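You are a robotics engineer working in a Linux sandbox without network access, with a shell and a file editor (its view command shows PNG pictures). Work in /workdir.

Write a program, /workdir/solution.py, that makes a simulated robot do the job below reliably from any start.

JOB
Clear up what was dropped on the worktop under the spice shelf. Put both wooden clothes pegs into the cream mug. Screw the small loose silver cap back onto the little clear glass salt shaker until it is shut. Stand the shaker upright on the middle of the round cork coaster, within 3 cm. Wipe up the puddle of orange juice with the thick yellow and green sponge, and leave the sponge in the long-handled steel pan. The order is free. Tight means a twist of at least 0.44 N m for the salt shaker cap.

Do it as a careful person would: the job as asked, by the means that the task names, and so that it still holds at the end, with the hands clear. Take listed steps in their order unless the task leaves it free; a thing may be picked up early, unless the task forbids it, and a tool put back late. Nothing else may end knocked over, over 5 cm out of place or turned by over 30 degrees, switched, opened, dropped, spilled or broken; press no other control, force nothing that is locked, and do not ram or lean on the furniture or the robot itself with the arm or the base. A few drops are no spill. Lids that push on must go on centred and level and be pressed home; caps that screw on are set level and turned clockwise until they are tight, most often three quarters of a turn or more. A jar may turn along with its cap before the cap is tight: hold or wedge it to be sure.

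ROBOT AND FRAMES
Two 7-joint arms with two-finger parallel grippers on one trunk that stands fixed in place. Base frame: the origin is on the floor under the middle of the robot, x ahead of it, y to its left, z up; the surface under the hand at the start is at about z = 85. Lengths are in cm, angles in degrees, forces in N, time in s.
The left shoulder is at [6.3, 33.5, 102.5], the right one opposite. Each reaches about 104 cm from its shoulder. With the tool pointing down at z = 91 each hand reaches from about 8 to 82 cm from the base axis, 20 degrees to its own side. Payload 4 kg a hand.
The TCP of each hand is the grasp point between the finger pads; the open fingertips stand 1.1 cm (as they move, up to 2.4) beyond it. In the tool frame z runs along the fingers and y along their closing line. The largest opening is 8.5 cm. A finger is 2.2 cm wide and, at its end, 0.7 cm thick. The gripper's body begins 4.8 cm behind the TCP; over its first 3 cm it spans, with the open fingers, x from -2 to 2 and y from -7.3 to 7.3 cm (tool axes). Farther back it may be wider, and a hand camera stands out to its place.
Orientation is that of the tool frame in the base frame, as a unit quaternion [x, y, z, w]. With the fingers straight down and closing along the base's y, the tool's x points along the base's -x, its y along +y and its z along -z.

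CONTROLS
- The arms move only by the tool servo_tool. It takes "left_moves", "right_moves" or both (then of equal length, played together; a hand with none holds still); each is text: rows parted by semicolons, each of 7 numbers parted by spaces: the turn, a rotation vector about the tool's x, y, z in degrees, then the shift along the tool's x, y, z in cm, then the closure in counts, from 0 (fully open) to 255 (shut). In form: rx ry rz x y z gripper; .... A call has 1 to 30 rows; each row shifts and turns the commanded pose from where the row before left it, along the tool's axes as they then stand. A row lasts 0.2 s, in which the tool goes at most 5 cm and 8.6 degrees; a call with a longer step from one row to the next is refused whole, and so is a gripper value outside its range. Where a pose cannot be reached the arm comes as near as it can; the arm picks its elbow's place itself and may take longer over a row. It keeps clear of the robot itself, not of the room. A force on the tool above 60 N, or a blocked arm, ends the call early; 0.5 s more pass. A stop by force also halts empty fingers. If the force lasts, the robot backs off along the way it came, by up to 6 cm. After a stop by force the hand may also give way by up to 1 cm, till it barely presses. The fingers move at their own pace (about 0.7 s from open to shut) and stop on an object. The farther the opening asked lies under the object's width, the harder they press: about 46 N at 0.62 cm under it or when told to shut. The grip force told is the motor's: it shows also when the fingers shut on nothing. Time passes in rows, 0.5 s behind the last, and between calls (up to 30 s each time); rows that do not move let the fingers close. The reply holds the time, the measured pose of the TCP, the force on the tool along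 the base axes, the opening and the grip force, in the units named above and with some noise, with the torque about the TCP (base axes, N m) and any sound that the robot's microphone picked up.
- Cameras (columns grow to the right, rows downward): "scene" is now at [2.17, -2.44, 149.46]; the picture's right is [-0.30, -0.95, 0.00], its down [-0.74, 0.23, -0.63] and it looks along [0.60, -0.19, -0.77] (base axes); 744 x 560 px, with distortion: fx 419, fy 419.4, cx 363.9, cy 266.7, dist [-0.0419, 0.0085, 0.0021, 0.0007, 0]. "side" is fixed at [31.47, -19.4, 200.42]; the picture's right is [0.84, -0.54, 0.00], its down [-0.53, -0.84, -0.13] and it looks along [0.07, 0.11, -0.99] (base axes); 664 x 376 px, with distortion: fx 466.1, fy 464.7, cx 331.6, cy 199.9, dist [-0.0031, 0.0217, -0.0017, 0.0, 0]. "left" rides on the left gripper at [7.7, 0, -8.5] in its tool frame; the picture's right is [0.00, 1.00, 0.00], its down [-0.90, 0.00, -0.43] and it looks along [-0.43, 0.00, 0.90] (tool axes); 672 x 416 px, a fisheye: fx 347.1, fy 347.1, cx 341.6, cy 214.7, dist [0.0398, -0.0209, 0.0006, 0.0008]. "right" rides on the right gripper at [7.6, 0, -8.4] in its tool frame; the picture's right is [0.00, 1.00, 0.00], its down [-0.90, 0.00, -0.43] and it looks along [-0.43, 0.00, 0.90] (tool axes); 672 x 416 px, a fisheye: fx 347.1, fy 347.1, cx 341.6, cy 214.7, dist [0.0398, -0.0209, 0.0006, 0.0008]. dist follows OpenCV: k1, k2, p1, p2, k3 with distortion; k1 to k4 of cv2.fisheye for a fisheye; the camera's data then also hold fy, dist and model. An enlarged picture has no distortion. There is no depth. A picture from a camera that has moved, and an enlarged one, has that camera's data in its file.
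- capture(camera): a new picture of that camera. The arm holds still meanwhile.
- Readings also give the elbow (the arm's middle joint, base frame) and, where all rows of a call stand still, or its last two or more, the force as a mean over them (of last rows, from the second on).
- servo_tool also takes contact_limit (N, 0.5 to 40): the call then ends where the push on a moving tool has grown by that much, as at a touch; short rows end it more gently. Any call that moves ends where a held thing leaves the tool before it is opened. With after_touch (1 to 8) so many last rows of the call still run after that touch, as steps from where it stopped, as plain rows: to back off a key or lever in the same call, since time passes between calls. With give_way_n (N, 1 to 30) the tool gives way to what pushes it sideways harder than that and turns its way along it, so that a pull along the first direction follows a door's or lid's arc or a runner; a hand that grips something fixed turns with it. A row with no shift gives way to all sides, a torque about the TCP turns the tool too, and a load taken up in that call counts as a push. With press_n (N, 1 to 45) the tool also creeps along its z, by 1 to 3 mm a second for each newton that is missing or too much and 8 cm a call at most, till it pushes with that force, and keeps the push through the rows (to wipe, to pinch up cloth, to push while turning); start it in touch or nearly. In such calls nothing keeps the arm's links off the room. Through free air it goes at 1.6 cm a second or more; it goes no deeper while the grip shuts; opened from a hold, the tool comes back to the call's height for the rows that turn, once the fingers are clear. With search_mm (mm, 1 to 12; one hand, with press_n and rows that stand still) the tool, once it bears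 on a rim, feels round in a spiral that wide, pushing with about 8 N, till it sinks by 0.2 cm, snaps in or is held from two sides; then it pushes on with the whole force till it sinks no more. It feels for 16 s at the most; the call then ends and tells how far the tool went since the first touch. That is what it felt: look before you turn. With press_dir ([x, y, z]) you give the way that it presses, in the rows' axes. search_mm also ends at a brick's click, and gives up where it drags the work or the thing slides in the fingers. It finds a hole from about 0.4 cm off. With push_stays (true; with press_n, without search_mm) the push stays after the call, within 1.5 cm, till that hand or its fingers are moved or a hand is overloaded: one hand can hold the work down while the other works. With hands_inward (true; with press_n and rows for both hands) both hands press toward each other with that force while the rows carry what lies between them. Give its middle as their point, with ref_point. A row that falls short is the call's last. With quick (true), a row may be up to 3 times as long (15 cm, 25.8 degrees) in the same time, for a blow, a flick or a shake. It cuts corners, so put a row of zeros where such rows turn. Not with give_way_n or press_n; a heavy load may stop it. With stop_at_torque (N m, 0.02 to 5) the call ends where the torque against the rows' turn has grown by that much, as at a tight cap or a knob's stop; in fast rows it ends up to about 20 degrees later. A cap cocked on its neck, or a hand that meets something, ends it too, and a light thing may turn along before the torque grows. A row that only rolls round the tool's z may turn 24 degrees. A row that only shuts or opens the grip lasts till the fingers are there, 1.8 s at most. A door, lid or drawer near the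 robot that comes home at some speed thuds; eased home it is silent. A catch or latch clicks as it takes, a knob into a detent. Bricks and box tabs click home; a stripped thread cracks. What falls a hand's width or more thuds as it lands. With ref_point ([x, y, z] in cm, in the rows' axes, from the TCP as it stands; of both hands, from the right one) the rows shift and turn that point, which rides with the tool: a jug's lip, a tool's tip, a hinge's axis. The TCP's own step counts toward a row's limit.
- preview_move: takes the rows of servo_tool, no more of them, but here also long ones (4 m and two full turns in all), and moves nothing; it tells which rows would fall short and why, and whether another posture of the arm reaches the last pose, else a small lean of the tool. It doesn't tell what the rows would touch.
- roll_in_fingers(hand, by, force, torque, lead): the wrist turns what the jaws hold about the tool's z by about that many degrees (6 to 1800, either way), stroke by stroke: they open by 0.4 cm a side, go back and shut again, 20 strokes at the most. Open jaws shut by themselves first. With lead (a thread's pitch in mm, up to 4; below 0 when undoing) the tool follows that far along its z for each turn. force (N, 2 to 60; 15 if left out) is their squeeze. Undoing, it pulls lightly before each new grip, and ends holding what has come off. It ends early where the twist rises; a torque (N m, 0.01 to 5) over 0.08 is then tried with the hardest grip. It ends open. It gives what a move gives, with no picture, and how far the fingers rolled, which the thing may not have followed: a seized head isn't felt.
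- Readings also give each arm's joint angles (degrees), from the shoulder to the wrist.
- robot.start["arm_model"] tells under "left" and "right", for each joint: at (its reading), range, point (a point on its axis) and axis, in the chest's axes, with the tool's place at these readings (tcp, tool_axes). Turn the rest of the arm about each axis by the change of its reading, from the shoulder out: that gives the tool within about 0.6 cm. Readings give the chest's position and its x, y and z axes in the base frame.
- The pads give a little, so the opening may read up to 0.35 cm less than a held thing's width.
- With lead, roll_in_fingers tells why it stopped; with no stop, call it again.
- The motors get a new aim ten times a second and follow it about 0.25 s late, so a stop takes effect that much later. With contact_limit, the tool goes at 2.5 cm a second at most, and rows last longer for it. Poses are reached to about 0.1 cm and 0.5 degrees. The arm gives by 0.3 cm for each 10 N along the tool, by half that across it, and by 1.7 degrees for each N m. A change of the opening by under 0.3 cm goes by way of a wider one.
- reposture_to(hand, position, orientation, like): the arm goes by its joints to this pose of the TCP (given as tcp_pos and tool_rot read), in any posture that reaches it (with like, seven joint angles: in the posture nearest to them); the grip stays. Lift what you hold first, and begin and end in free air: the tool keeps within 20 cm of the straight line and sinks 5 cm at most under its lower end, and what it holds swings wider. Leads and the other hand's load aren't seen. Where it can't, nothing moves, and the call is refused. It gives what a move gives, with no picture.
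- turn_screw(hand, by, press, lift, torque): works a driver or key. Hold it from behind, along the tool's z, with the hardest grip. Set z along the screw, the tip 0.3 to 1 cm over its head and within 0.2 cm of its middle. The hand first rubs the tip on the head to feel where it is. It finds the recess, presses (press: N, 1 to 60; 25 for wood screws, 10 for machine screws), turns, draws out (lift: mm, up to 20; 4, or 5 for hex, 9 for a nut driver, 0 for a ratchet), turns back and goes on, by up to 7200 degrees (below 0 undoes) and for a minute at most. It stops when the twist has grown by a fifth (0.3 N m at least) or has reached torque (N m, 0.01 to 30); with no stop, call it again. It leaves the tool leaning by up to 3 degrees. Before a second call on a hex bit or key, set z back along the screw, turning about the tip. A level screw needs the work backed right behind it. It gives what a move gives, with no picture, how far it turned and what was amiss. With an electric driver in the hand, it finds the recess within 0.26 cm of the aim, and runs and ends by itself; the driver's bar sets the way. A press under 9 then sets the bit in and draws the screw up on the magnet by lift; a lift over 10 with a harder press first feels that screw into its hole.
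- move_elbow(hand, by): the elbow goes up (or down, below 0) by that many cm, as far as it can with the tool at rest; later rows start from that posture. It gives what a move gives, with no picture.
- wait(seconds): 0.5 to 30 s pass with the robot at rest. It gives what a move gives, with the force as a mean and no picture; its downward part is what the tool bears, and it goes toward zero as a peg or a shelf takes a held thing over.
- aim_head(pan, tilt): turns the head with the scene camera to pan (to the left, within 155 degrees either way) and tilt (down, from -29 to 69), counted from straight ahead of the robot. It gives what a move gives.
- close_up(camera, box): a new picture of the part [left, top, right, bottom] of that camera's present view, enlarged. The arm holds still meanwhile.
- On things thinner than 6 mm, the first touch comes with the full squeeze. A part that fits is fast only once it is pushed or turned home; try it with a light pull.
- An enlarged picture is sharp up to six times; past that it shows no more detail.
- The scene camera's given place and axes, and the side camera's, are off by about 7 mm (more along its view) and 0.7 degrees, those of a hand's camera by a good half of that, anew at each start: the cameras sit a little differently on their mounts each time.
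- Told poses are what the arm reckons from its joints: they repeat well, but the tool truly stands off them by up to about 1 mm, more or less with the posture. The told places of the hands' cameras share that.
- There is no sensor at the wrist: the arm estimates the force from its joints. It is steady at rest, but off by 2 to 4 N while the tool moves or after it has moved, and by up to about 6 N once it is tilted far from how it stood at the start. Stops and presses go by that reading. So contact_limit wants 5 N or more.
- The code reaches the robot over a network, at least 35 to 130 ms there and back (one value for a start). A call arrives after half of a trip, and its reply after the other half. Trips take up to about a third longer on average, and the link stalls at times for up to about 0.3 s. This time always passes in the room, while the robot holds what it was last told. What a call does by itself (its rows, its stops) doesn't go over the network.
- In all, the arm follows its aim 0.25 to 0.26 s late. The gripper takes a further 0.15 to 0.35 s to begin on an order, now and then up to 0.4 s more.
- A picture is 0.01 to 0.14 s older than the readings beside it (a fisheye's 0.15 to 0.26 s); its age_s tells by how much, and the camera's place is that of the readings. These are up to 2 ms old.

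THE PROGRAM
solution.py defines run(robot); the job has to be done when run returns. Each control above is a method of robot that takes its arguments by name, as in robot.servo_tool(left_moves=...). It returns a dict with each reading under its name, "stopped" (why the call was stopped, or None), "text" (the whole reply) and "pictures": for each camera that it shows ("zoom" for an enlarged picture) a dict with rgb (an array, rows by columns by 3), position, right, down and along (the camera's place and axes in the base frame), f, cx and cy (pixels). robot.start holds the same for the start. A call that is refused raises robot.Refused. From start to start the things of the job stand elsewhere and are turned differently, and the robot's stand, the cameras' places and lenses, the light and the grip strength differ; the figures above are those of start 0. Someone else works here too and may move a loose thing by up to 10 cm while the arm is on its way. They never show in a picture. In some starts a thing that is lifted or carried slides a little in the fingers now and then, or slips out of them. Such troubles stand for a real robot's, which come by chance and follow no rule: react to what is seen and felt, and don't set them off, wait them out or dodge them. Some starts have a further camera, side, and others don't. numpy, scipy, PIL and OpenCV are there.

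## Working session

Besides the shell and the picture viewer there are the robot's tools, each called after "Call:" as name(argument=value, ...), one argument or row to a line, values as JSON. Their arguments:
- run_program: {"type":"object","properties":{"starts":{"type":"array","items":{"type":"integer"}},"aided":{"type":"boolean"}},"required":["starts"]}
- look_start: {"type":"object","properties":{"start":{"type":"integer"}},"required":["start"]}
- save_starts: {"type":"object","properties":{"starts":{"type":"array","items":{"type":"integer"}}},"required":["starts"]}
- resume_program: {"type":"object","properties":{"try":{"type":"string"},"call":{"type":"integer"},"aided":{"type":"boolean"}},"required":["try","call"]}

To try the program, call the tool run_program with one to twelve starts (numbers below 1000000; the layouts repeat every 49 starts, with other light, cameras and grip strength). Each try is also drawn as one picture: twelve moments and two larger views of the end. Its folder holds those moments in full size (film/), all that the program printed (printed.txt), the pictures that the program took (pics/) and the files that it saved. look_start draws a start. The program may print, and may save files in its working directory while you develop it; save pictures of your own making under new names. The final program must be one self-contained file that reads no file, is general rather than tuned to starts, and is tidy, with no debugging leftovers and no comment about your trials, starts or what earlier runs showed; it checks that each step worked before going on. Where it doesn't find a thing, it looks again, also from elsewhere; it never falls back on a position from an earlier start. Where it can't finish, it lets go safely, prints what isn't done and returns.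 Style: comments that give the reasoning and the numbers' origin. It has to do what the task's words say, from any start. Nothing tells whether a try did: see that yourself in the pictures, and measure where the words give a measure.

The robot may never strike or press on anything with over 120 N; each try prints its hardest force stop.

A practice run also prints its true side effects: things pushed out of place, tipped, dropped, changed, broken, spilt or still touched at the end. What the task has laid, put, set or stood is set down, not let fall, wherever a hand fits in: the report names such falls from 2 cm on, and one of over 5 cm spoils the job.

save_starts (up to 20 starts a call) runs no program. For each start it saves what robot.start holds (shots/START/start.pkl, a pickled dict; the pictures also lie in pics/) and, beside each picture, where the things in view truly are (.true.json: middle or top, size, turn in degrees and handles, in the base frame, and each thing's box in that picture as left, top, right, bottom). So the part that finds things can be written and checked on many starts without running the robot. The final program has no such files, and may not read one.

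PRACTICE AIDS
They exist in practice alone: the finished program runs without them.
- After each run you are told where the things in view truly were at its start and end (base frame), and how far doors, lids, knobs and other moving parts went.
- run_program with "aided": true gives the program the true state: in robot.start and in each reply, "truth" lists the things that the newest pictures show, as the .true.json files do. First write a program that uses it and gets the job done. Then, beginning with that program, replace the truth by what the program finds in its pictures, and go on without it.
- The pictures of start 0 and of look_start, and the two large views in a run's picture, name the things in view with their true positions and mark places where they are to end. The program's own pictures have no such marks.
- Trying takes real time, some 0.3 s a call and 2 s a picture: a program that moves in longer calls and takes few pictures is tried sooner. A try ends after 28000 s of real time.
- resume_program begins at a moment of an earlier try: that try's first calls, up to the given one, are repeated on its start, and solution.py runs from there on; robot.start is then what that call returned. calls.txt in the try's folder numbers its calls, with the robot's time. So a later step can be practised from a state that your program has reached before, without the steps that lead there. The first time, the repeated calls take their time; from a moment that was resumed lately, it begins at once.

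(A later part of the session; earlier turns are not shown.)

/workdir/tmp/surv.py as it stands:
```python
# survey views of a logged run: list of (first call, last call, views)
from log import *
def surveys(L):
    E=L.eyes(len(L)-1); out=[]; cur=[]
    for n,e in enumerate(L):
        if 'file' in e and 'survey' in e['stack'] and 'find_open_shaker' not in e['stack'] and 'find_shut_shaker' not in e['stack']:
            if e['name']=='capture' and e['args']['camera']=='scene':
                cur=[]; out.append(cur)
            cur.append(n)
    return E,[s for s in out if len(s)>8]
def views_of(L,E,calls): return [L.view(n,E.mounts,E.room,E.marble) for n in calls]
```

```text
truly, at the end (base frame, cm): clothes peg middle [37.3, 15.4, 85.5], turned -175.0 degrees; mug middle [79.3, 33.8, 89.7], turned 84.0 degrees; clothes peg middle [42.0, 5.1, 85.5], turned -40.0 degrees; salt shaker middle [41.9, -40.9, 89.5], turned 52.0 degrees; coaster top [42.1, -40.8, 85.6], turned 122.0 degrees; sponge middle [70.9, -28.2, 87.1]; milk pan middle [72.7, -35.3, 89.9], turned -74.0 degrees; salt shaker cap middle [41.9, -40.9, 93.1], turned 10.0 degrees; coaster middle [42.1, -40.8, 85.3], turned 122.0 degrees; scouring pad middle [45.3, 28.0, 85.5], turned -2.0 degrees; clothes peg leg middle [36.6, 14.7, 85.5], turned to -0.0 degrees (shut 0.0, open 11.0); tap spout middle [75.0, 66.3, 112.2], turned to 0.0 degrees (shut 0.0, open 60.0); spice bottle middle [74.7, 38.0, 139.0], turned -110.0 degrees; spice jar middle [74.7, -20.0, 137.2], turned -50.0 degrees; tea tin middle [76.7, -34.0, 139.6], turned -82.0 degrees; spice bottle middle [75.9, 30.5, 139.0], turned -101.0 degrees
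truly, parts that move: clothes peg leg turns from 0 (shut) to 11 (open) degrees: -0 at the start, -0 to -0 on the way, -0 at the end; clothes peg leg turns from 0 (shut) to 11 (open) degrees: -0 at the start, -0 to -0 on the way, -0 at the end; tap spout turns from 0 (shut) to 60 (open) degrees: 0 at the start, 0 to 0 on the way, 0 at the end; sink unit cupboard drawer slides from 0 (shut) to 475 (open) mm: 0 at the start, 0 to 0 on the way, 0 at the end; clothes peg leg turns from 0 (shut) to 11 (open) degrees: -0 at the start, -0 to -0 on the way, -0 at the end; clothes peg leg turns from 0 (shut) to 11 (open) degrees: -0 at the start, -0 to -0 on the way, -0 at the end; clothes peg leg turns from 0 (shut) to 11 (open) degrees: -0 at the start, -0 to -0 on the way, -0 at the end; clothes peg leg turns from 0 (shut) to 11 (open) degrees: -0 at the start, -0 to -0 on the way, -0 at the end
158 s: put the peg 1 into the mug.
Trouble: no hand has a way to take the peg 1.
212 s: put the peg 2 into the mug.
Trouble: no hand has a way to take the peg 2.
271 s: wipe up the juice and leave the sponge in the pan.
363 s: screw the cap onto the shaker.
539 s: stand the shaker on the coaster.
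581 s: put the peg 1 into the mug.
Trouble: no hand has a way to take the peg 1.
694 s: put the peg 2 into the mug.
Trouble: no hand has a way to take the peg 2.
808 s: put the peg 1 into the mug.
Trouble: no hand has a way to take the peg 1.
862 s: put the peg 2 into the mug.
Trouble: no hand has a way to take the peg 2.
917 s: put the peg 1 into the mug.
Trouble: no hand has a way to take the peg 1.
1030 s: put the peg 2 into the mug.
Trouble: no hand has a way to take the peg 2.
1144 s: put the peg 1 into the mug.
Trouble: no hand has a way to take the peg 1.
1199 s: put the peg 2 into the mug.
Trouble: no hand has a way to take the peg 2.
Not done: put the peg 1 into the mug; put the peg 2 into the mug.

start 40: the program ran to its end; ended at 488 s after 266 calls; force stops 0; side effects: none; picture: runs/050_start40/film.png
truly, at the start (base frame, cm): clothes peg middle [61.1, 9.9, 85.5], turned 139.0 degrees; mug middle [63.3, 30.9, 89.7], turned 5.0 degrees; clothes peg middle [46.0, 8.1, 85.5], turned -147.0 degrees; salt shaker middle [30.0, -19.1, 88.9], turned -94.0 degrees; coaster top [47.1, -36.4, 85.6], turned -143.0 degrees; sponge middle [32.6, -28.8, 86.6]; milk pan middle [63.2, -22.3, 89.9], turned 88.0 degrees; salt shaker cap middle [39.0, 6.3, 85.7], turned -90.0 degrees; scouring pad middle [37.0, 19.3, 85.5], turned -2.0 degrees; coaster middle [47.1, -36.4, 85.3], turned -143.0 degrees; clothes peg leg middle [45.7, 7.2, 85.5], turned to -0.0 degrees (shut 0.0, open 11.0); spice jar middle [68.7, -16.0, 137.2], turned -90.0 degrees; spice jar middle [69.7, -25.0, 137.2], turned -50.0 degrees; jar lid middle [68.7, -16.0, 141.4], turned -90.0 degrees; jar lid middle [69.7, -25.0, 141.4], turned -50.0 degrees; spice bottle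 middle [69.7, 18.0, 139.0], turned -92.0 degrees
truly, at the end (base frame, cm): clothes peg middle [61.5, 30.8, 89.2], turned -14.0 degrees; mug middle [63.3, 30.9, 89.7], turned 5.0 degrees; clothes peg middle [61.4, 30.6, 87.9], turned -34.0 degrees; salt shaker middle [47.3, -36.2, 89.5], turned -76.0 degrees; coaster top [47.1, -36.4, 85.6], turned -143.0 degrees; sponge middle [62.4, -29.7, 87.1]; milk pan middle [63.2, -22.3, 89.9], turned 88.0 degrees; salt shaker cap middle [47.3, -36.2, 93.1], turned 1.0 degrees; coaster middle [47.1, -36.4, 85.3], turned -143.0 degrees; clothes peg leg middle [62.3, 31.3, 89.5], turned to -0.0 degrees (shut 0.0, open 11.0); tap spout middle [70.0, 61.3, 112.2], turned to 0.0 degrees (shut 0.0, open 60.0); clothes peg leg middle [62.3, 30.7, 88.3], turned to -0.0 degrees (shut 0.0, open 11.0); scouring pad middle [37.0, 19.3, 85.5], turned -2.0 degrees; spice jar middle [69.7, -25.0, 137.2], turned -50.0 degrees; spice bottle middle [69.7, 33.0, 139.0], turned -110.0 degrees; tea tin middle [71.7, -39.0, 139.6], turned -82.0 degrees
truly, parts that move: clothes peg leg turns from 0 (shut) to 11 (open) degrees: -0 at the start, -0 to -0 on the way, -0 at the end; tap spout turns from 0 (shut) to 60 (open) degrees: 0 at the start, 0 to 0 on the way, 0 at the end; sink unit cupboard drawer slides from 0 (shut) to 475 (open) mm: 0 at the start, 0 to 0 on the way, 0 at the end; tap lever turns from 0 (shut) to 40 (open) degrees: 0 at the start, 0 to 0 on the way, 0 at the end; clothes peg leg turns from 0 (shut) to 11 (open) degrees: -0 at the start, -0 to -0 on the way, -0 at the end; clothes peg leg turns from 0 (shut) to 11 (open) degrees: -0 at the start, -0 to -0 on the way, -0 at the end; clothes peg leg turns from 0 (shut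) to 11 (open) degrees: -0 at the start, -0 to -0 on the way, -0 at the end; clothes peg leg turns from 0 (shut) to 11 (open) degrees: -0 at the start, -0 to -0 on the way, -0 at the end
75 s: put the peg 1 into the mug.
135 s: put the peg 2 into the mug.
194 s: wipe up the juice and leave the sponge in the pan.
271 s: screw the cap onto the shaker.
426 s: stand the shaker on the coaster.
All done.

start 41: the program ran to its end; ended at 923 s after 491 calls; force stops 0; side effects: none; picture: runs/050_start41/film.png
truly, at the start (base frame, cm): clothes peg middle [54.2, 7.5, 85.5], turned -53.0 degrees; mug middle [62.1, 21.1, 89.7], turned 137.0 degrees; clothes peg middle [44.9, -13.9, 85.5], turned -117.0 degrees; salt shaker middle [54.2, 0.2, 88.9], turned -117.0 degrees; coaster top [31.9, -32.3, 85.6], turned 26.0 degrees; sponge middle [32.1, -16.6, 86.6]; milk pan middle [66.5, -40.4, 89.9], turned 6.0 degrees; salt shaker cap middle [33.7, 10.0, 85.7], turned -90.0 degrees; scouring pad middle [31.7, 23.0, 85.5], turned -2.0 degrees; clothes peg leg middle [55.2, 7.3, 85.5], turned to -0.0 degrees (shut 0.0, open 11.0); lid middle [77.5, 15.0, 111.7], turned -90.0 degrees; spice bottle middle [69.7, 18.0, 139.0], turned -92.0 degrees; spice bottle middle [70.9, 10.5, 139.0], turned -83.0 degrees; clothes peg leg middle [45.1, -14.8, 85.5], turned to -0.0 degrees (shut 0.0, open 11.0); spice bottle middle [70.9, 25.5, 139.0], turned -101.0 degrees; spice jar middle [68.7, -16.0, 137.2], turned -90.0 degrees
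truly, at the end (base frame, cm): clothes peg middle [64.9, 20.6, 89.2], turned -159.0 degrees; mug middle [62.1, 21.1, 89.7], turned 137.0 degrees; clothes peg middle [63.9, 20.0, 89.2], turned 20.0 degrees; salt shaker middle [32.1, -32.4, 89.5], turned -149.0 degrees; coaster top [31.9, -32.3, 85.6], turned 26.0 degrees; sponge middle [59.1, -40.9, 87.1]; milk pan middle [66.5, -40.4, 89.9], turned 6.0 degrees; salt shaker cap middle [32.1, -32.4, 93.1], turned 62.0 degrees; coaster middle [31.9, -32.3, 85.3], turned 26.0 degrees; tap spout middle [70.0, 61.3, 112.2], turned to 0.0 degrees (shut 0.0, open 60.0); scouring pad middle [31.7, 23.0, 85.5], turned -2.0 degrees; clothes peg leg middle [64.0, 20.7, 89.9], turned to -0.0 degrees (shut 0.0, open 11.0); spice jar middle [69.7, -25.0, 137.2], turned -50.0 degrees; spice bottle middle [69.7, 33.0, 139.0], turned -110.0 degrees; lid middle [72.2, -14.0, 105.1], turned -90.0 degrees; clothes peg leg middle [64.8, 19.9, 88.6], turned to -0.0 degrees (shut 0.0, open 11.0)
truly, parts that move: clothes peg leg turns from 0 (shut) to 11 (open) degrees: -0 at the start, -0 to 11 on the way, 11 at the end; clothes peg leg turns from 0 (shut) to 11 (open) degrees: -0 at the start, -0 to -0 on the way, -0 at the end; tap spout turns from 0 (shut) to 60 (open) degrees: 0 at the start, 0 to 0 on the way, 0 at the end; clothes peg leg turns from 0 (shut) to 11 (open) degrees: -0 at the start, -0 to -0 on the way, -0 at the end; sink unit cupboard drawer slides from 0 (shut) to 475 (open) mm: 0 at the start, 0 to 0 on the way, 0 at the end; tap lever turns from 0 (shut) to 40 (open) degrees: 0 at the start, 0 to 0 on the way, 0 at the end; clothes peg leg turns from 0 (shut) to 11 (open) degrees: 11 at the start, 11 to 11 on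 the way, 11 at the end; clothes peg leg turns from 0 (shut) to 11 (open) degrees: 11 at the start, 11 to 11 on the way, 11 at the end
87 s: put the peg 1 into the mug.
147 s: put the peg 2 into the mug.
209 s: wipe up the juice and leave the sponge in the pan.
Trouble: there is no way to set the sponge down.
332 s: screw the cap onto the shaker.
536 s: stand the shaker on the coaster.
571 s: wipe up the juice and leave the sponge in the pan.
Trouble: there is no way to set the sponge down.
645 s: wipe up the juice and leave the sponge in the pan.
Trouble: there is no way to set the sponge down.
733 s: wipe up the juice and leave the sponge in the pan.
Trouble: there is no way to set the sponge down.
823 s: wipe up the juice and leave the sponge in the pan.
All done.

start 42: the program ran to its end; ended at 557 s after 283 calls; force stops 0; side effects: none; picture: runs/050_start42/film.png
truly, at the start (base frame, cm): clothes peg middle [67.2, 11.9, 85.5], turned 53.0 degrees; mug middle [47.6, 23.8, 89.7], turned 70.0 degrees; clothes peg middle [57.5, 13.7, 85.5], turned 88.0 degrees; salt shaker middle [51.3, 0.0, 88.9], turned 23.0 degrees; coaster top [32.8, -30.6, 85.6], turned -40.0 degrees; sponge middle [36.9, -10.1, 86.6]; milk pan middle [57.9, -25.9, 89.9], turned 93.0 degrees; coaster middle [32.8, -30.6, 85.3], turned -40.0 degrees; lid middle [70.8, -14.0, 105.1], turned -90.0 degrees; spice jar middle [68.7, -16.0, 137.2], turned -90.0 degrees; spice jar middle [69.7, -25.0, 137.2], turned -50.0 degrees; salt shaker cap middle [32.3, 10.0, 85.7], turned -90.0 degrees; jar lid middle [68.7, -16.0, 141.4], turned -90.0 degrees; jar lid middle [69.7, -25.0, 141.4], turned -50.0 degrees; scouring pad middle [30.3, 23.0, 85.5], turned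 -2.0 degrees; spice bottle middle [69.7, 18.0, 139.0], turned -92.0 degrees
truly, at the end (base frame, cm): clothes peg middle [46.6, 22.2, 88.3], turned 66.0 degrees; mug middle [47.6, 23.8, 89.7], turned 70.0 degrees; clothes peg middle [48.1, 21.2, 89.2], turned 176.0 degrees; salt shaker middle [32.6, -30.7, 89.5], turned 6.0 degrees; coaster top [32.8, -30.6, 85.6], turned -40.0 degrees; sponge middle [58.1, -33.8, 87.1]; milk pan middle [57.9, -25.9, 89.9], turned 93.0 degrees; salt shaker cap middle [32.6, -30.7, 93.1], turned -72.0 degrees; coaster middle [32.8, -30.6, 85.3], turned -40.0 degrees; clothes peg leg middle [46.3, 23.0, 87.8], turned to -0.0 degrees (shut 0.0, open 11.0); tap spout middle [70.0, 61.3, 112.2], turned to 0.0 degrees (shut 0.0, open 60.0); clothes peg leg middle [47.6, 20.7, 88.6], turned to -0.0 degrees (shut 0.0, open 11.0); scouring pad middle [30.3, 23.0, 85.5], turned -2.0 degrees; lid middle [70.8, -14.0, 105.1], turned -90.0 degrees; spice jar middle [69.7, -25.0, 137.2], turned -50.0 degrees; tea tin middle [71.7, -39.0, 139.6], turned -82.0 degrees
truly, parts that move: tap spout turns from 0 (shut) to 60 (open) degrees: 0 at the start, 0 to 0 on the way, 0 at the end; clothes peg leg turns from 0 (shut) to 11 (open) degrees: -0 at the start, -0 to -0 on the way, -0 at the end; sink unit cupboard drawer slides from 0 (shut) to 475 (open) mm: 0 at the start, 0 to 0 on the way, 0 at the end; tap lever turns from 0 (shut) to 40 (open) degrees: 0 at the start, 0 to 0 on the way, 0 at the end; clothes peg leg turns from 0 (shut) to 11 (open) degrees: -0 at the start, -0 to -0 on the way, -0 at the end; clothes peg leg turns from 0 (shut) to 11 (open) degrees: -0 at the start, -0 to -0 on the way, -0 at the end; clothes peg leg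 turns from 0 (shut) to 11 (open) degrees: 11 at the start, 11 to 11 on the way, 11 at the end; clothes peg leg turns from 0 (shut) to 11 (open) degrees: 11 at the start, 11 to 11 on the way, 11 at the end
95 s: put the peg 1 into the mug.
159 s: put the peg 2 into the mug.
206 s: wipe up the juice and leave the sponge in the pan.
293 s: screw the cap onto the shaker.
490 s: stand the shaker on the coaster.
All done.

start 43: the program ran to its end; ended at 628 s after 302 calls; force stops 0; side effects: none; picture: runs/050_start43/film.png
truly, at the start (base frame, cm): clothes peg middle [38.5, -10.9, 85.5], turned -171.0 degrees; mug middle [68.8, 25.0, 89.7], turned 17.0 degrees; clothes peg middle [44.1, -2.3, 85.5], turned -53.0 degrees; salt shaker middle [51.8, 7.4, 88.9], turned -167.0 degrees; coaster top [29.7, -33.2, 85.6], turned -4.0 degrees; sponge middle [28.0, -20.0, 86.6]; milk pan middle [60.7, -42.4, 89.9], turned 50.0 degrees; coaster middle [29.7, -33.2, 85.3], turned -4.0 degrees; scouring pad middle [32.4, 18.0, 85.5], turned -2.0 degrees; salt shaker cap middle [34.4, 5.0, 85.7], turned -90.0 degrees; clothes peg leg middle [37.8, -11.6, 85.5], turned to -0.0 degrees (shut 0.0, open 11.0); clothes peg leg middle [45.1, -2.5, 85.5], turned to -0.0 degrees (shut 0.0, open 11.0); lid middle [77.5, 10.0, 111.7], turned -90.0 degrees; spice bottle middle [69.7, 13.0, 139.0], turned -92.0 degrees; spice bottle middle [70.9, 20.5, 139.0], turned -101.0 degrees; spice bottle middle [70.9, 5.5, 139.0], turned -83.0 degrees
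truly, at the end (base frame, cm): clothes peg middle [68.1, 24.0, 89.0], turned -22.0 degrees; mug middle [68.9, 25.0, 89.7], turned 17.0 degrees; clothes peg middle [66.2, 24.6, 89.3], turned -95.0 degrees; salt shaker middle [29.6, -33.4, 89.5], turned 172.0 degrees; coaster top [29.7, -33.2, 85.6], turned -4.0 degrees; sponge middle [55.5, -48.0, 87.1]; milk pan middle [60.7, -42.4, 89.9], turned 50.0 degrees; salt shaker cap middle [29.6, -33.4, 93.1], turned 28.0 degrees; coaster middle [29.7, -33.2, 85.3], turned -4.0 degrees; tap spout middle [70.0, 56.3, 112.2], turned to 0.0 degrees (shut 0.0, open 60.0); clothes peg leg middle [66.3, 25.0, 90.1], turned to -0.0 degrees (shut 0.0, open 11.0); lid middle [72.9, -19.0, 105.1], turned -90.0 degrees; spice jar middle [69.7, -30.0, 137.2], turned -50.0 degrees; scouring pad middle [32.4, 18.0, 85.5], turned -2.0 degrees; clothes peg leg middle [68.7, 24.5, 89.6], turned to -0.0 degrees (shut 0.0, open 11.0); spice jar middle [68.7, -21.0, 137.2], turned -90.0 degrees
truly, parts that move: clothes peg leg turns from 0 (shut) to 11 (open) degrees: -0 at the start, -0 to -0 on the way, -0 at the end; clothes peg leg turns from 0 (shut) to 11 (open) degrees: -0 at the start, -0 to -0 on the way, -0 at the end; tap spout turns from 0 (shut) to 60 (open) degrees: 0 at the start, 0 to 0 on the way, 0 at the end; clothes peg leg turns from 0 (shut) to 11 (open) degrees: -0 at the start, -0 to -0 on the way, -0 at the end; sink unit cupboard drawer slides from 0 (shut) to 475 (open) mm: 0 at the start, 0 to 0 on the way, 0 at the end; tap lever turns from 0 (shut) to 40 (open) degrees: 0 at the start, 0 to 0 on the way, 0 at the end; clothes peg leg turns from 0 (shut) to 11 (open) degrees: -0 at the start, -0 to -0 on the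 way, -0 at the end; clothes peg leg turns from 0 (shut) to 11 (open) degrees: -0 at the start, -0 to -0 on the way, -0 at the end
74 s: put the peg 1 into the mug.
139 s: put the peg 2 into the mug.
207 s: wipe up the juice and leave the sponge in the pan.
Trouble: the sponge is not in the right hand.
308 s: screw the cap onto the shaker.
471 s: stand the shaker on the coaster.
508 s: wipe up the juice and leave the sponge in the pan.
All done.

start 44: the program ran to its end; ended at 562 s after 304 calls; force stops 0; side effects: none; picture: runs/050_start44/film.png
truly, at the start (base frame, cm): clothes peg middle [39.8, -4.5, 85.5], turned 72.0 degrees; mug middle [64.5, 31.0, 89.7], turned 41.0 degrees; clothes peg middle [34.8, -12.9, 85.5], turned -154.0 degrees; salt shaker middle [53.4, -11.1, 88.9], turned 120.0 degrees; coaster top [36.5, -40.8, 85.6], turned 50.0 degrees; sponge middle [47.4, 3.3, 86.6]; milk pan middle [72.0, -30.0, 89.9], turned -14.0 degrees; clothes peg leg middle [34.4, -13.8, 85.5], turned to -0.0 degrees (shut 0.0, open 11.0); salt shaker cap middle [44.0, 12.3, 85.7], turned -90.0 degrees; coaster middle [36.5, -40.8, 85.3], turned 50.0 degrees; clothes peg leg middle [39.4, -3.6, 85.5], turned to -0.0 degrees (shut 0.0, open 11.0); scouring pad middle [42.0, 25.3, 85.5], turned -2.0 degrees; spice jar middle [74.7, -20.0, 137.2], turned -50.0 degrees; spice jar middle [73.7, -11.0, 137.2], turned -90.0 degrees; spice bottle middle [74.7, 8.0, 139.0], turned -74.0 degrees; sink unit cupboard drawer middle [52.4, -14.2, 72.8], slid to 0.0 (shut 0.0, open 47.5)
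truly, at the end (base frame, cm): clothes peg middle [64.2, 29.8, 89.0], turned 12.0 degrees; mug middle [64.5, 31.0, 89.7], turned 41.0 degrees; clothes peg middle [62.9, 30.0, 89.0], turned -170.0 degrees; salt shaker middle [36.6, -40.8, 89.5], turned -62.0 degrees; coaster top [36.5, -40.8, 85.6], turned 50.0 degrees; sponge middle [64.7, -27.9, 87.1]; milk pan middle [72.0, -30.0, 89.9], turned -14.0 degrees; salt shaker cap middle [36.6, -40.8, 93.1], turned -162.0 degrees; coaster middle [36.5, -40.8, 85.3], turned 50.0 degrees; scouring pad middle [42.0, 25.3, 85.5], turned -2.0 degrees; clothes peg leg middle [64.4, 30.5, 89.6], turned to -0.0 degrees (shut 0.0, open 11.0); clothes peg leg middle [62.7, 29.3, 88.4], turned to -0.0 degrees (shut 0.0, open 11.0); tap spout middle [75.0, 66.3, 112.2], turned to 0.0 degrees (shut 0.0, open 60.0); spice bottle middle [74.7, 38.0, 139.0], turned -110.0 degrees; spice jar middle [74.7, -20.0, 137.2], turned -50.0 degrees; spice bottle middle [75.9, 30.5, 139.0], turned -101.0 degrees
truly, parts that move: clothes peg leg turns from 0 (shut) to 11 (open) degrees: -0 at the start, -0 to -0 on the way, -0 at the end; clothes peg leg turns from 0 (shut) to 11 (open) degrees: -0 at the start, -0 to -0 on the way, -0 at the end; sink unit cupboard drawer slides from 0 (shut) to 475 (open) mm: 0 at the start, 0 to 0 on the way, 0 at the end; tap spout turns from 0 (shut) to 60 (open) degrees: 0 at the start, 0 to 0 on the way, 0 at the end; clothes peg leg turns from 0 (shut) to 11 (open) degrees: -0 at the start, -0 to 11 on the way, 11 at the end; clothes peg leg turns from 0 (shut) to 11 (open) degrees: -0 at the start, -0 to -0 on the way, -0 at the end; clothes peg leg turns from 0 (shut) to 11 (open) degrees: -0 at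 the start, -0 to -0 on the way, -0 at the end; clothes peg leg turns from 0 (shut) to 11 (open) degrees: -0 at the start, -0 to -0 on the way, -0 at the end
116 s: put the peg 1 into the mug.
175 s: put the peg 2 into the mug.
238 s: wipe up the juice and leave the sponge in the pan.
321 s: screw the cap onto the shaker.
482 s: stand the shaker on the coaster.
All done.

start 45: the program ran to its end; ended at 500 s after 249 calls; force stops 0; side effects: none; picture: runs/050_start45/film.png
truly, at the start (base frame, cm): clothes peg middle [33.5, 6.7, 85.5], turned 14.0 degrees; mug middle [67.8, 23.4, 89.7], turned 63.0 degrees; clothes peg middle [44.7, -4.6, 85.5], turned -72.0 degrees; salt shaker middle [56.4, 5.2, 88.9], turned 45.0 degrees; coaster top [34.5, -34.2, 85.6], turned 126.0 degrees; sponge middle [38.9, -19.4, 86.6]; milk pan middle [76.7, -39.9, 89.9], turned -60.0 degrees; salt shaker cap middle [40.9, 10.0, 85.7], turned -90.0 degrees; clothes peg leg middle [34.0, 7.5, 85.5], turned to -0.0 degrees (shut 0.0, open 11.0); coaster middle [34.5, -34.2, 85.3], turned 126.0 degrees; scouring pad middle [38.9, 23.0, 85.5], turned -2.0 degrees; clothes peg leg middle [45.5, -5.1, 85.5], turned to -0.0 degrees (shut 0.0, open 11.0); spice jar middle [73.7, -16.0, 137.2], turned -90.0 degrees; spice jar middle [74.7, -25.0, 137.2], turned -50.0 degrees; lid middle [79.4, -14.0, 105.1], turned -90.0 degrees
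truly, at the end (base frame, cm): clothes peg middle [67.0, 21.7, 87.9], turned 0.0 degrees; mug middle [67.8, 23.4, 89.7], turned 63.0 degrees; clothes peg middle [67.0, 22.0, 89.1], turned 0.0 degrees; salt shaker middle [34.5, -34.5, 89.5], turned 12.0 degrees; coaster top [34.5, -34.2, 85.6], turned 126.0 degrees; sponge middle [73.0, -33.6, 87.1]; milk pan middle [76.7, -39.9, 89.9], turned -60.0 degrees; salt shaker cap middle [34.5, -34.5, 93.1], turned -2.0 degrees; coaster middle [34.5, -34.2, 85.3], turned 126.0 degrees; scouring pad middle [38.9, 23.0, 85.5], turned -2.0 degrees; tap spout middle [75.0, 61.3, 112.2], turned to 0.0 degrees (shut 0.0, open 60.0); clothes peg leg middle [67.6, 22.6, 89.5], turned to -0.0 degrees (shut 0.0, open 11.0); clothes peg leg middle [67.7, 22.3, 88.3], turned to -0.0 degrees (shut 0.0, open 11.0); spice bottle middle [74.7, 33.0, 139.0], turned -110.0 degrees; spice jar middle [74.7, -25.0, 137.2], turned -50.0 degrees; tea tin middle [76.7, -39.0, 139.6], turned -82.0 degrees
truly, parts that move: clothes peg leg turns from 0 (shut) to 11 (open) degrees: -0 at the start, -0 to -0 on the way, -0 at the end; clothes peg leg turns from 0 (shut) to 11 (open) degrees: -0 at the start, -0 to -0 on the way, -0 at the end; tap spout turns from 0 (shut) to 60 (open) degrees: 0 at the start, 0 to 0 on the way, 0 at the end; clothes peg leg turns from 0 (shut) to 11 (open) degrees: -0 at the start, -0 to -0 on the way, -0 at the end; sink unit cupboard drawer slides from 0 (shut) to 475 (open) mm: 0 at the start, 0 to 0 on the way, 0 at the end; clothes peg leg turns from 0 (shut) to 11 (open) degrees: -0 at the start, -0 to -0 on the way, -0 at the end; clothes peg leg turns from 0 (shut) to 11 (open) degrees: -0 at the start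, -0 to -0 on the way, -0 at the end; tap lever turns from 0 (shut) to 40 (open) degrees: 0 at the start, 0 to 0 on the way, 0 at the end
69 s: put the peg 1 into the mug.
132 s: put the peg 2 into the mug.
198 s: wipe up the juice and leave the sponge in the pan.
282 s: screw the cap onto the shaker.
438 s: stand the shaker on the coaster.
All done.

start 46: the program ran to its end; ended at 1746 s after 1270 calls; force stops 0; side effects: salt shaker tipped; salt shaker was dropped, not set down; something was spilt; picture: runs/050_start46/film.png
truly, at the start (base frame, cm): clothes peg middle [53.1, 30.5, 85.5], turned -74.0 degrees; mug middle [63.7, 22.5, 89.7], turned 48.0 degrees; clothes peg middle [52.9, -10.4, 85.5], turned -95.0 degrees; salt shaker middle [56.2, 1.2, 88.9], turned 133.0 degrees; coaster top [39.2, -27.6, 85.6], turned 177.0 degrees; sponge middle [36.4, 2.5, 86.6]; milk pan middle [62.8, -33.5, 89.9], turned 97.0 degrees; salt shaker cap middle [40.0, 10.0, 85.7], turned -90.0 degrees; coaster middle [39.2, -27.6, 85.3], turned 177.0 degrees; scouring pad middle [38.0, 23.0, 85.5], turned -2.0 degrees; clothes peg leg middle [53.4, -11.2, 85.5], turned to -0.0 degrees (shut 0.0, open 11.0); clothes peg leg middle [53.9, 30.0, 85.5], turned to -0.0 degrees (shut 0.0, open 11.0); lid middle [82.5, 15.0, 111.7], turned -90.0 degrees; lid middle [78.5, -14.0, 105.1], turned -90.0 degrees; spice bottle middle [74.7, 18.0, 139.0], turned -92.0 degrees; spice jar middle [73.7, -16.0, 137.2], turned -90.0 degrees
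truly, at the end (base frame, cm): clothes peg middle [62.3, 21.3, 89.0], turned -149.0 degrees; mug middle [63.7, 22.5, 89.7], turned 48.0 degrees; clothes peg middle [63.4, 21.8, 89.0], turned -159.0 degrees; salt shaker middle [65.0, 49.2, 69.8], turned -151.0 degrees; coaster top [39.2, -27.6, 85.6], turned 177.0 degrees; sponge middle [63.5, -41.1, 87.1]; milk pan middle [62.8, -33.5, 89.9], turned 97.0 degrees; coaster middle [39.2, -27.6, 85.3], turned 177.0 degrees; scouring pad middle [38.0, 23.0, 85.5], turned -2.0 degrees; tap spout middle [75.0, 61.3, 112.2], turned to 0.0 degrees (shut 0.0, open 60.0); clothes peg leg middle [62.2, 20.5, 88.5], turned to -0.0 degrees (shut 0.0, open 11.0); clothes peg leg middle [63.3, 21.1, 88.4], turned to -0.0 degrees (shut 0.0, open 11.0); salt shaker cap middle [40.2, 9.9, 85.7], turned -90.0 degrees; spice bottle middle [74.7, 33.0, 139.0], turned -110.0 degrees; spice jar middle [74.7, -25.0, 137.2], turned -50.0 degrees; lid middle [78.5, -14.0, 105.1], turned -90.0 degrees
truly, parts that move: clothes peg leg turns from 0 (shut) to 11 (open) degrees: -0 at the start, -0 to -0 on the way, -0 at the end; clothes peg leg turns from 0 (shut) to 11 (open) degrees: -0 at the start, -0 to -0 on the way, -0 at the end; tap spout turns from 0 (shut) to 60 (open) degrees: 0 at the start, 0 to 0 on the way, 0 at the end; sink unit cupboard drawer slides from 0 (shut) to 475 (open) mm: 0 at the start, 0 to 0 on the way, 0 at the end; clothes peg leg turns from 0 (shut) to 11 (open) degrees: -0 at the start, -0 to -0 on the way, -0 at the end; clothes peg leg turns from 0 (shut) to 11 (open) degrees: 11 at the start, 11 to 11 on the way, 11 at the end; clothes peg leg turns from 0 (shut) to 11 (open) degrees: 11 at the start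, 11 to 11 on the way, 11 at the end; clothes peg leg turns from 0 (shut) to 11 (open) degrees: 11 at the start, 11 to 11 on the way, 11 at the end
104 s: put the peg 1 into the mug.
165 s: put the peg 2 into the mug.
215 s: wipe up the juice and leave the sponge in the pan.
302 s: screw the cap onto the shaker.
Trouble: the shaker is not between the fingers.
453 s: screw the cap onto the shaker.
The shaker is 6 cm from where it was.
Trouble: the shaker has been moved, and a full hand hides too much to follow it.
564 s: screw the cap onto the shaker.
Trouble: the shaker is not between the fingers.
700 s: screw the cap onto the shaker.
Trouble: the shaker is not between the fingers.
836 s: screw the cap onto the shaker.
Trouble: the shaker is not between the fingers.
974 s: stand the shaker on the coaster.
Trouble: the shaker is not in the left hand.
1088 s: stand the shaker on the coaster.
1188 s: stand the shaker on the coaster.
Trouble: the shaker is not in the left hand.
1302 s: stand the shaker on the coaster.
1409 s: stand the shaker on the coaster.
Trouble: the shaker is not in the left hand.
1520 s: stand the shaker on the coaster.
Trouble: the shaker is not in the left hand.
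1633 s: stand the shaker on the coaster.
Trouble: the shaker is not in the left hand.
Not done: screw the cap onto the shaker; stand the shaker on the coaster.

start 47: the program ran to its end; ended at 681 s after 413 calls; force stops 0; side effects: none; picture: runs/050_start47/film.png
truly, at the start (base frame, cm): clothes peg middle [55.3, 11.1, 85.5], turned 98.0 degrees; mug middle [66.9, 12.5, 89.7], turned 177.0 degrees; clothes peg middle [40.2, 6.1, 85.5], turned 42.0 degrees; salt shaker middle [39.0, -4.8, 88.9], turned 151.0 degrees; coaster top [53.2, -37.6, 85.6], turned -69.0 degrees; sponge middle [36.0, -18.0, 86.6]; milk pan middle [71.0, -28.0, 89.9], turned -98.0 degrees; clothes peg leg middle [40.4, 7.1, 85.5], turned to -0.0 degrees (shut 0.0, open 11.0); salt shaker cap middle [47.0, 10.0, 85.7], turned -90.0 degrees; scouring pad middle [45.0, 23.0, 85.5], turned -2.0 degrees; clothes peg leg middle [54.6, 11.7, 85.5], turned to -0.0 degrees (shut 0.0, open 11.0); coaster middle [53.2, -37.6, 85.3], turned -69.0 degrees; spice jar middle [73.7, -16.0, 137.2], turned -90.0 degrees; spice jar middle [74.7, -25.0, 137.2], turned -50.0 degrees; jar lid middle [73.7, -16.0, 141.4], turned -90.0 degrees; sink unit cupboard drawer middle [52.4, -19.2, 72.8], slid to 0.0 (shut 0.0, open 47.5)
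truly, at the end (base frame, cm): clothes peg middle [70.5, 12.5, 89.3], turned 16.0 degrees; mug middle [66.9, 12.5, 89.7], turned 177.0 degrees; clothes peg middle [69.4, 12.6, 89.3], turned 31.0 degrees; salt shaker middle [53.1, -37.7, 89.5], turned 161.0 degrees; coaster top [53.2, -37.6, 85.6], turned -69.0 degrees; sponge middle [72.3, -20.5, 87.1]; milk pan middle [71.0, -28.0, 89.9], turned -98.0 degrees; salt shaker cap middle [53.1, -37.7, 93.1], turned 16.0 degrees; coaster middle [53.2, -37.6, 85.3], turned -69.0 degrees; scouring pad middle [45.0, 23.0, 85.5], turned -2.0 degrees; tap spout middle [75.0, 61.3, 112.2], turned to 0.0 degrees (shut 0.0, open 60.0); spice bottle middle [74.7, 33.0, 139.0], turned -110.0 degrees; spice jar middle [74.7, -25.0, 137.2], turned -50.0 degrees; tea tin middle [76.7, -39.0, 139.6], turned -82.0 degrees; jar lid middle [74.7, -25.0, 141.4], turned -50.0 degrees
truly, parts that move: clothes peg leg turns from 0 (shut) to 11 (open) degrees: -0 at the start, -0 to -0 on the way, -0 at the end; clothes peg leg turns from 0 (shut) to 11 (open) degrees: -0 at the start, -0 to -0 on the way, -0 at the end; sink unit cupboard drawer slides from 0 (shut) to 475 (open) mm: 0 at the start, 0 to 0 on the way, 0 at the end; tap spout turns from 0 (shut) to 60 (open) degrees: 0 at the start, 0 to 0 on the way, 0 at the end; clothes peg leg turns from 0 (shut) to 11 (open) degrees: -0 at the start, -0 to -0 on the way, -0 at the end; clothes peg leg turns from 0 (shut) to 11 (open) degrees: -0 at the start, -0 to -0 on the way, -0 at the end; clothes peg leg turns from 0 (shut) to 11 (open) degrees: -0 at the start, -0 to -0 on the way, -0 at the end; clothes peg leg turns from 0 (shut) to 11 (open) degrees: -0 at the start, -0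 to -0 on the way, -0 at the end
68 s: put the peg 1 into the mug.
131 s: put the peg 2 into the mug.
Trouble: the peg 2 is not in the left hand.
288 s: put the peg 1 into the mug.
349 s: wipe up the juice and leave the sponge in the pan.
431 s: screw the cap onto the shaker.
575 s: stand the shaker on the coaster.
All done.
```

View /workdir/runs/050_start46/film.png

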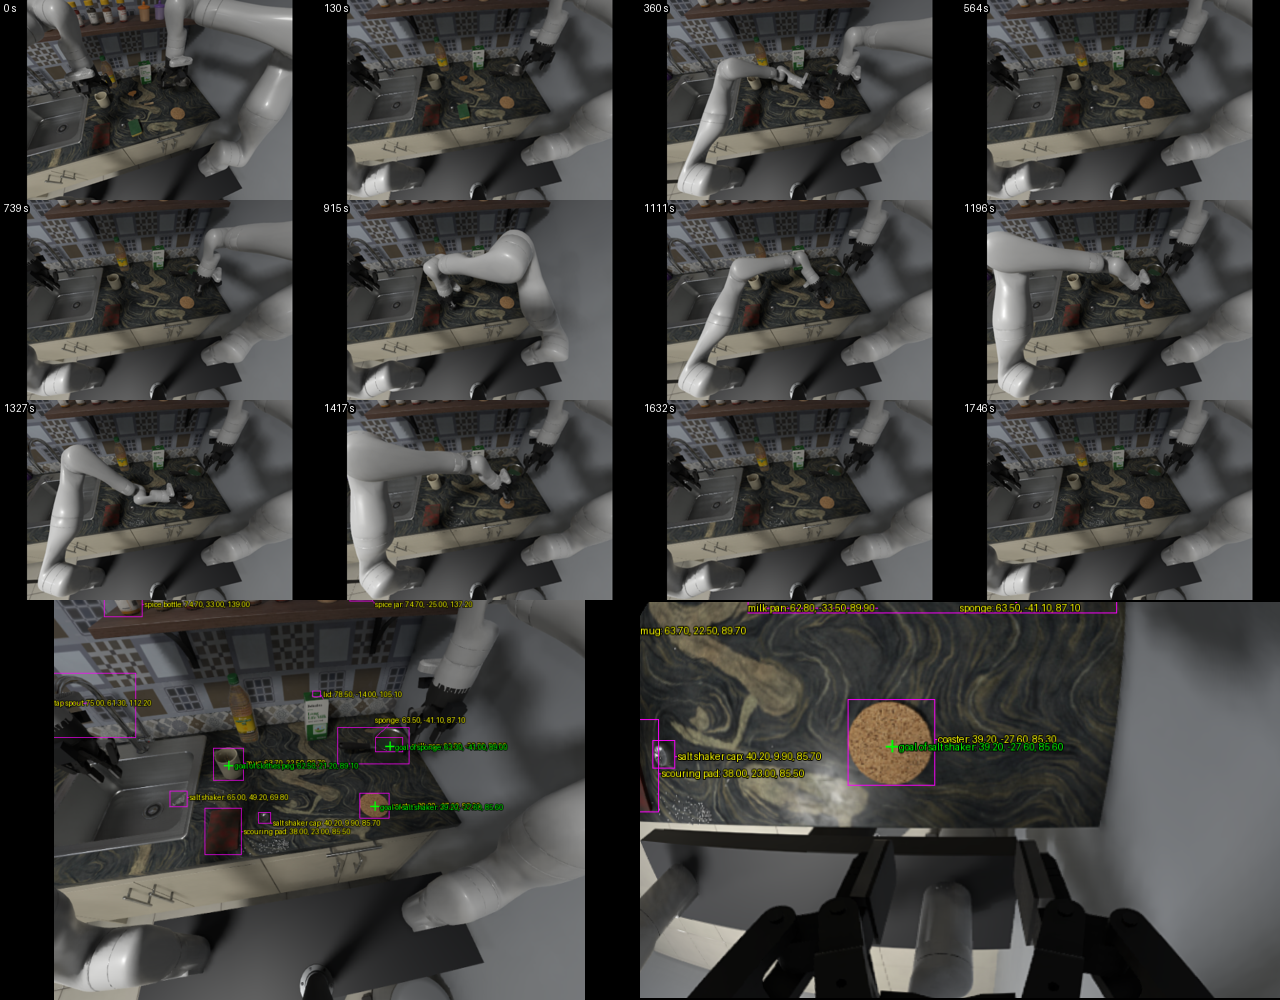

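```bash
cd /workdir/runs/050_start46; awk '{printf "%s:%s:%s ", $1,$2,substr($4,1,3)}' calls.txt | cut -c1-3600; echo; ls pics/*.png | sed 's/pics.//;s/.png//' | sort -n | head -110 | tr '\n' ' '; cat pics/002_scene.json | head -c 900; ls . ; cat /workdir/tmp/lib.py /workdir/tmp/surv.py | head -80
```

```text
1:8.2:rep 2:10.8:ser 3:18.8:rep 4:20.5:ser 5:21.7:aim 6:21.7:cap 7:21.8:clo 8:21.9:clo 9:22.0:clo 10:22.1:clo 11:22.2:clo 12:22.2:clo 13:23.4:ser 14:23.5:cap 15:24.9:ser 16:24.9:cap 17:26.4:ser 18:26.4:cap 19:28.7:ser 20:28.8:cap 21:30.2:ser 22:30.3:cap 23:31.7:ser 24:31.7:cap 25:34.1:ser 26:36.1:ser 27:36.2:cap 28:37.6:ser 29:37.7:cap 30:39.1:ser 31:39.1:cap 32:41.5:ser 33:41.6:cap 34:43.0:ser 35:43.1:cap 36:44.5:ser 37:44.5:cap 38:48.1:ser 39:61.4:clo 40:61.7:clo 41:62.0:clo 42:62.4:clo 43:62.8:clo 44:63.0:clo 45:63.3:clo 46:63.7:clo 47:64.0:clo 48:68.0:ser 49:68.0:cap 50:68.1:clo 51:71.8:ser 52:72.8:ser 53:75.8:ser 54:75.9:cap 55:76.0:clo 56:77.0:ser 57:80.5:ser 58:81.7:ser 59:81.7:cap 60:81.8:clo 61:82.2:clo 62:82.6:clo 63:83.0:clo 64:83.3:clo 65:83.6:clo 66:83.9:clo 67:86.5:ser 68:86.6:cap 69:86.7:clo 70:87.8:ser 71:90.0:ser 72:92.4:ser 73:92.5:cap 74:92.6:clo 75:93.7:ser 76:96.1:ser 77:98.3:ser 78:98.4:cap 79:98.5:clo 80:99.6:ser 81:101.8:ser 82:103.7:rep 83:129.6:ser 84:133.8:ser 85:133.8:cap 86:133.9:cap 87:136.2:ser 88:140.0:ser 89:141.4:ser 90:142.7:ser 91:148.7:ser 92:148.8:cap 93:148.8:cap 94:150.4:ser 95:155.1:ser 96:155.2:cap 97:155.3:cap 98:156.7:ser 99:158.3:ser 100:164.3:ser 101:165.3:ser 102:165.3:cap 103:165.9:clo 104:166.1:clo 105:166.5:clo 106:166.8:clo 107:167.2:clo 108:180.3:ser 109:184.3:ser 110:184.3:cap 111:184.4:cap 112:186.7:ser 113:190.5:ser 114:191.8:ser 115:193.2:ser 116:199.2:ser 117:199.2:cap 118:199.3:cap 119:200.9:ser 120:205.7:ser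 121:205.7:cap 122:205.8:cap 123:207.3:ser 124:208.9:ser 125:214.3:ser 126:215.3:ser 127:215.3:cap 128:215.9:clo 129:216.0:clo 130:216.4:clo 131:216.7:clo 132:217.1:clo 133:242.2:ser 134:246.4:ser 135:246.4:cap 136:246.5:cap 137:248.8:ser 138:252.3:ser 139:253.9:ser 140:255.2:ser 141:258.6:ser 142:258.7:cap 143:258.8:cap 144:260.7:ser 145:263.5:ser 146:268.1:ser 147:272.6:ser 148:277.2:ser 149:278.6:ser 150:280.1:ser 151:280.1:cap 152:280.2:cap 153:280.3:clo 154:286.9:ser 155:286.9:cap 156:287.0:cap 157:287.2:clo 158:287.4:clo 159:287.6:clo 160:287.9:clo 161:288.3:clo 162:288.7:clo 163:289.1:clo 164:289.5:clo 165:289.9:clo 166:291.5:ser 167:295.3:ser 168:295.3:cap 169:295.4:cap 170:297.0:ser 171:298.3:ser 172:299.3:ser 173:302.5:ser 174:302.6:cap 175:303.0:clo 176:303.2:clo 177:303.6:clo 178:303.9:clo 179:304.4:clo 180:326.5:ser 181:331.1:ser 182:331.1:cap 183:331.2:cap 184:333.8:ser 185:337.4:ser 186:339.2:ser 187:340.6:ser 188:346.1:ser 189:346.2:cap 190:346.3:cap 191:346.4:clo 192:346.6:clo 193:346.7:clo 194:347.2:clo 195:347.5:clo 196:347.9:clo 197:348.2:clo 198:348.5:clo 199:349.0:clo 200:349.4:clo 201:349.7:clo 202:350.2:clo 203:352.5:ser 204:354.1:ser 205:359.7:ser 206:359.7:cap 207:359.9:cap 208:360.0:clo 209:360.1:clo 210:360.3:clo 211:360.7:clo 212:361.0:clo 213:361.4:clo 214:361.8:clo 215:362.1:clo 216:362.6:clo 217:362.9:clo 218:363.4:clo 219:365.5:ser 220:368.9:ser 221:370.8:ser 222:372.0:ser 223:374.9:ser 224:381.4:ser 225:386.5:ser 226:386.6:cap 227:386.7:cap 228:388.2:ser 229:390.0:ser 230:391.1:ser 231:392.9:ser 232:393.9:ser 233:397.7:ser 234:397.8:cap 235:397.9:clo 236:398.0:clo 237:398.1:clo 238:398.2:clo 239:398.3:clo 240:398.4:clo 241:399.9:ser 242:399.9:cap 243:401.4:ser 244:401.4:cap 245:402.9:ser 246:402.9:cap 247:405.4:ser 248:405.4:cap 249:406.9:ser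 250:406.9:cap 251:408.4:ser 252:408.4:cap 253:411.1:ser 254:412.9:ser 255:412.9:cap 256:414.4:ser 257:414.4:cap 258:415.9:ser 259:415.9:cap 260:418.3:ser 261:418.4:cap 262:419.9:ser 263:419.9:cap 264:421.4:ser 265:421.4:cap 266:424.5:ser 267:436.7:clo 268:437.2:clo 269:437.5:clo 270:438.0:clo 271:438.3

000_left 000_right 000_scene 000_side 008_scene 009_zoom 010_zoom 011_zoom 012_zoom 013_zoom 014_zoom 016_right 018_right 020_right 023_right 025_right 027_right 031_left 033_left 035_left 038_left 040_left 043_left 045_zoom 047_zoom 048_zoom 049_zoom 050_zoom 051_zoom 052_zoom 053_zoom 054_zoom 057_left 058_zoom 063_right 064_zoom 069_right 070_zoom 071_zoom 072_zoom 073_zoom 074_zoom 075_zoom 076_zoom 078_right 079_zoom 085_right 086_zoom 091_right 092_zoom 100_scene 101_left 108_scene 109_left 112_left 113_scene 119_scene 120_zoom 121_zoom 122_zoom 123_zoom 124_zoom 128_scene 129_left 136_scene 137_left 140_left 141_scene 146_scene 147_zoom 148_zoom 149_zoom 150_zoom 151_zoom 155_scene 156_right 162_scene 163_right 172_scene 173_right 174_zoom 176_scene 177_right 178_zoom 179_zoom 180_zoom 181_zoom 182_zoom 183_zoom 184_zoom 185_zoom 186_zoom 189_right 190_scene 195_scene 196_zoom 197_zoom 198_zoom 199_zoom 200_zoom 204_scene 205_right 211_scene 212_right 213_zoom 214_zoom 215_zoom 216_zoom 217_zoom 218_zoom calls.txt
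film
film.png
pics
printed.txt
solution.py
import pickle,time,glob,json,sys,os
sys.path.insert(0,'/workdir/tmp')
for f in sorted(glob.glob('/workdir/src/[0-9]*.py')): exec(compile(open(f).read(),f,'exec'))
def start_views(i):
    s=pickle.load(open(f'/workdir/shots/{i}/start.pkl','rb'))
    sp=[]
    for h in HANDS:
        A=Arm(s['arm_model'][h],s['chest position'],s['chest axes'])
        c,r=A.spheres(np.array([s[h+'_joint angles']]),hand_spheres(8.53)); sp.append(np.c_[c[0],r])
    sp=np.vstack(sp)
    return s,{k:View(k,p,sp) for k,p in s['pictures'].items()}
def show(img,gain=1.5): return np.clip(img*gain,0,255).astype(np.uint8)[::-1,::-1]
def save(f,img): cv2.imwrite(f,np.ascontiguousarray(img[...,::-1]) if img.ndim==3 else img)
def tile(ims,cols):
    ims=[np.dstack([i]*3) if i.ndim==2 else i for i in ims]
    h=max(i.shape[0] for i in ims); w=max(i.shape[1] for i in ims)
    ims=[np.pad(i,((0,h-i.shape[0]+2),(0,w-i.shape[1]+2),(0,0))) for i in ims]
    while len(ims)%cols: ims.append(np.zeros_like(ims[0]))
    return np.vstack([np.hstack(ims[k:k+cols]) for k in range(0,len(ims),cols)])
def load(run):
    D=pickle.load(open(f'/workdir/runs/{run}/data.pkl','rb'))
    for d in D: d['view']=View(d['cam'],d['pic'],d['spheres']+[0,0,0,0.4])
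    return D
def true_things(D):
    T={}
    for d in D:
        for t in d['truth']:
            if 'centre' in t:
                L=T.setdefault(t['name'],[])
                if not any(np.linalg.norm(np.array(o['centre'])-t['centre'])<0.3 for o in L): L.append(t)
    return T
def crop(v,P,half,size=200,gain=None):
    u=v.project(np.array(P,float)); w=half*v.sharpness(P); s=size/(2*w)
    M=np.array([[s,0,size/2-s*u[0]],[0,s,size/2-s*u[1]]])
    im=cv2.warpAffine(v.rgb,M,(size,size),flags=cv2.INTER_CUBIC)
    g=gain or 110/max(im.mean(),10)
    return np.clip(im*min(g,4),0,255).astype(np.uint8)
def visible(v,P):
    return v.sample(np.array(P,float)[None,None])[1][0,0]
def prepared(run):
    D=load(run); room=Room.measure([d['view'] for d in D[:3]])
    S=[d['view'] for d in D if d['tag'] in('survey','scenezoom','park') or (d['tag']=='start' and d['cam']!='scene')]
    m=calibrate(S,room)
    for d in D:
        if not any(d['view'] is v for v in S): d['view'].mount(m[d['cam']])
    return D,S,Room.measure(S),m
RUNS=sorted(os.path.basename(os.path.dirname(f)) for f in glob.glob('/workdir/runs/01[12]*/data.pkl'))
def cached(run):
    D=load(run); f=f'/workdir/runs/{run}/cal.pkl'
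    if not os.path.exists(f):
        D,S,room,m=prepared(run); pickle.dump(([(d['view'].position,d['view'].axes) for d in D],room.back,room.side),open(f,'wb'))
    P,b,s=pickle.load(open(f,'rb'))
    for d,(p,a) in zip(D,P): d['view'].position,d['view'].axes=p,a
    return D,Room(b,s)
def centres(T):
    o={}
    for n,k in(('cap','salt shaker cap'),('coaster','coaster'),('mug','mug'),('pan','milk pan'),('shaker','salt shaker'),('sponge','sponge')):
        t=T[k][0]; c=np.array(t['centre'][:2])
        if n=='mug': c=c-1.9*heading(t['yaw'])
        if n=='pan': c=c-7.3*heading(t['yaw'])
        o[n]=(c,t.get('yaw',0) if n!='sponge' else bearing(np.array(t['corners'][1])-t['corners'][0]))
    return o
np.set_printoptions(precision=2,suppress=True,linewidth=170)
def balanced(run):
    D,room=cached(run); S=[d['view'] for d in D if d['tag'] in('survey','scenezoom')]
    g=room.grid(0.5)
    for v in S: v.balance(g)
    ref=consensus(S,g,TABLE)
    for d in D: d['view'].balance(g,ref)
    return D,S,room
def opaque(S,room,pegs=True):
    g=room.grid(0.2); found=[]
    for n in('carton','bottle','pad','coaster','sponge','mug','pan','cap')+(('peg','peg') if pegs else ()):
        kn=[replace(f,half=(f.half[0]+10,f.half[1]+1),xy=f.xy+[10,0],wall=0) if f.name in('carton','bottle') else replace(f,wall=0) for f in found]
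        if n=='peg': kn.append(Solid('j',np.array([room.back-22.3,room.side+54]),86,radius=4))
        sc,s=search(n,S,g,known=kn); sc2,s=refine(s,S,known=kn); found.append(s)
    return found
def opaque_cached(run,S,room):
    f=f'/workdir/runs/{run}/opq.pkl'
    if not os.path.exists(f): pickle.dump([vars(s) for s in opaque(S,room)],open(f,'wb'))cat: pics/002_scene.json: No such file or directory
```

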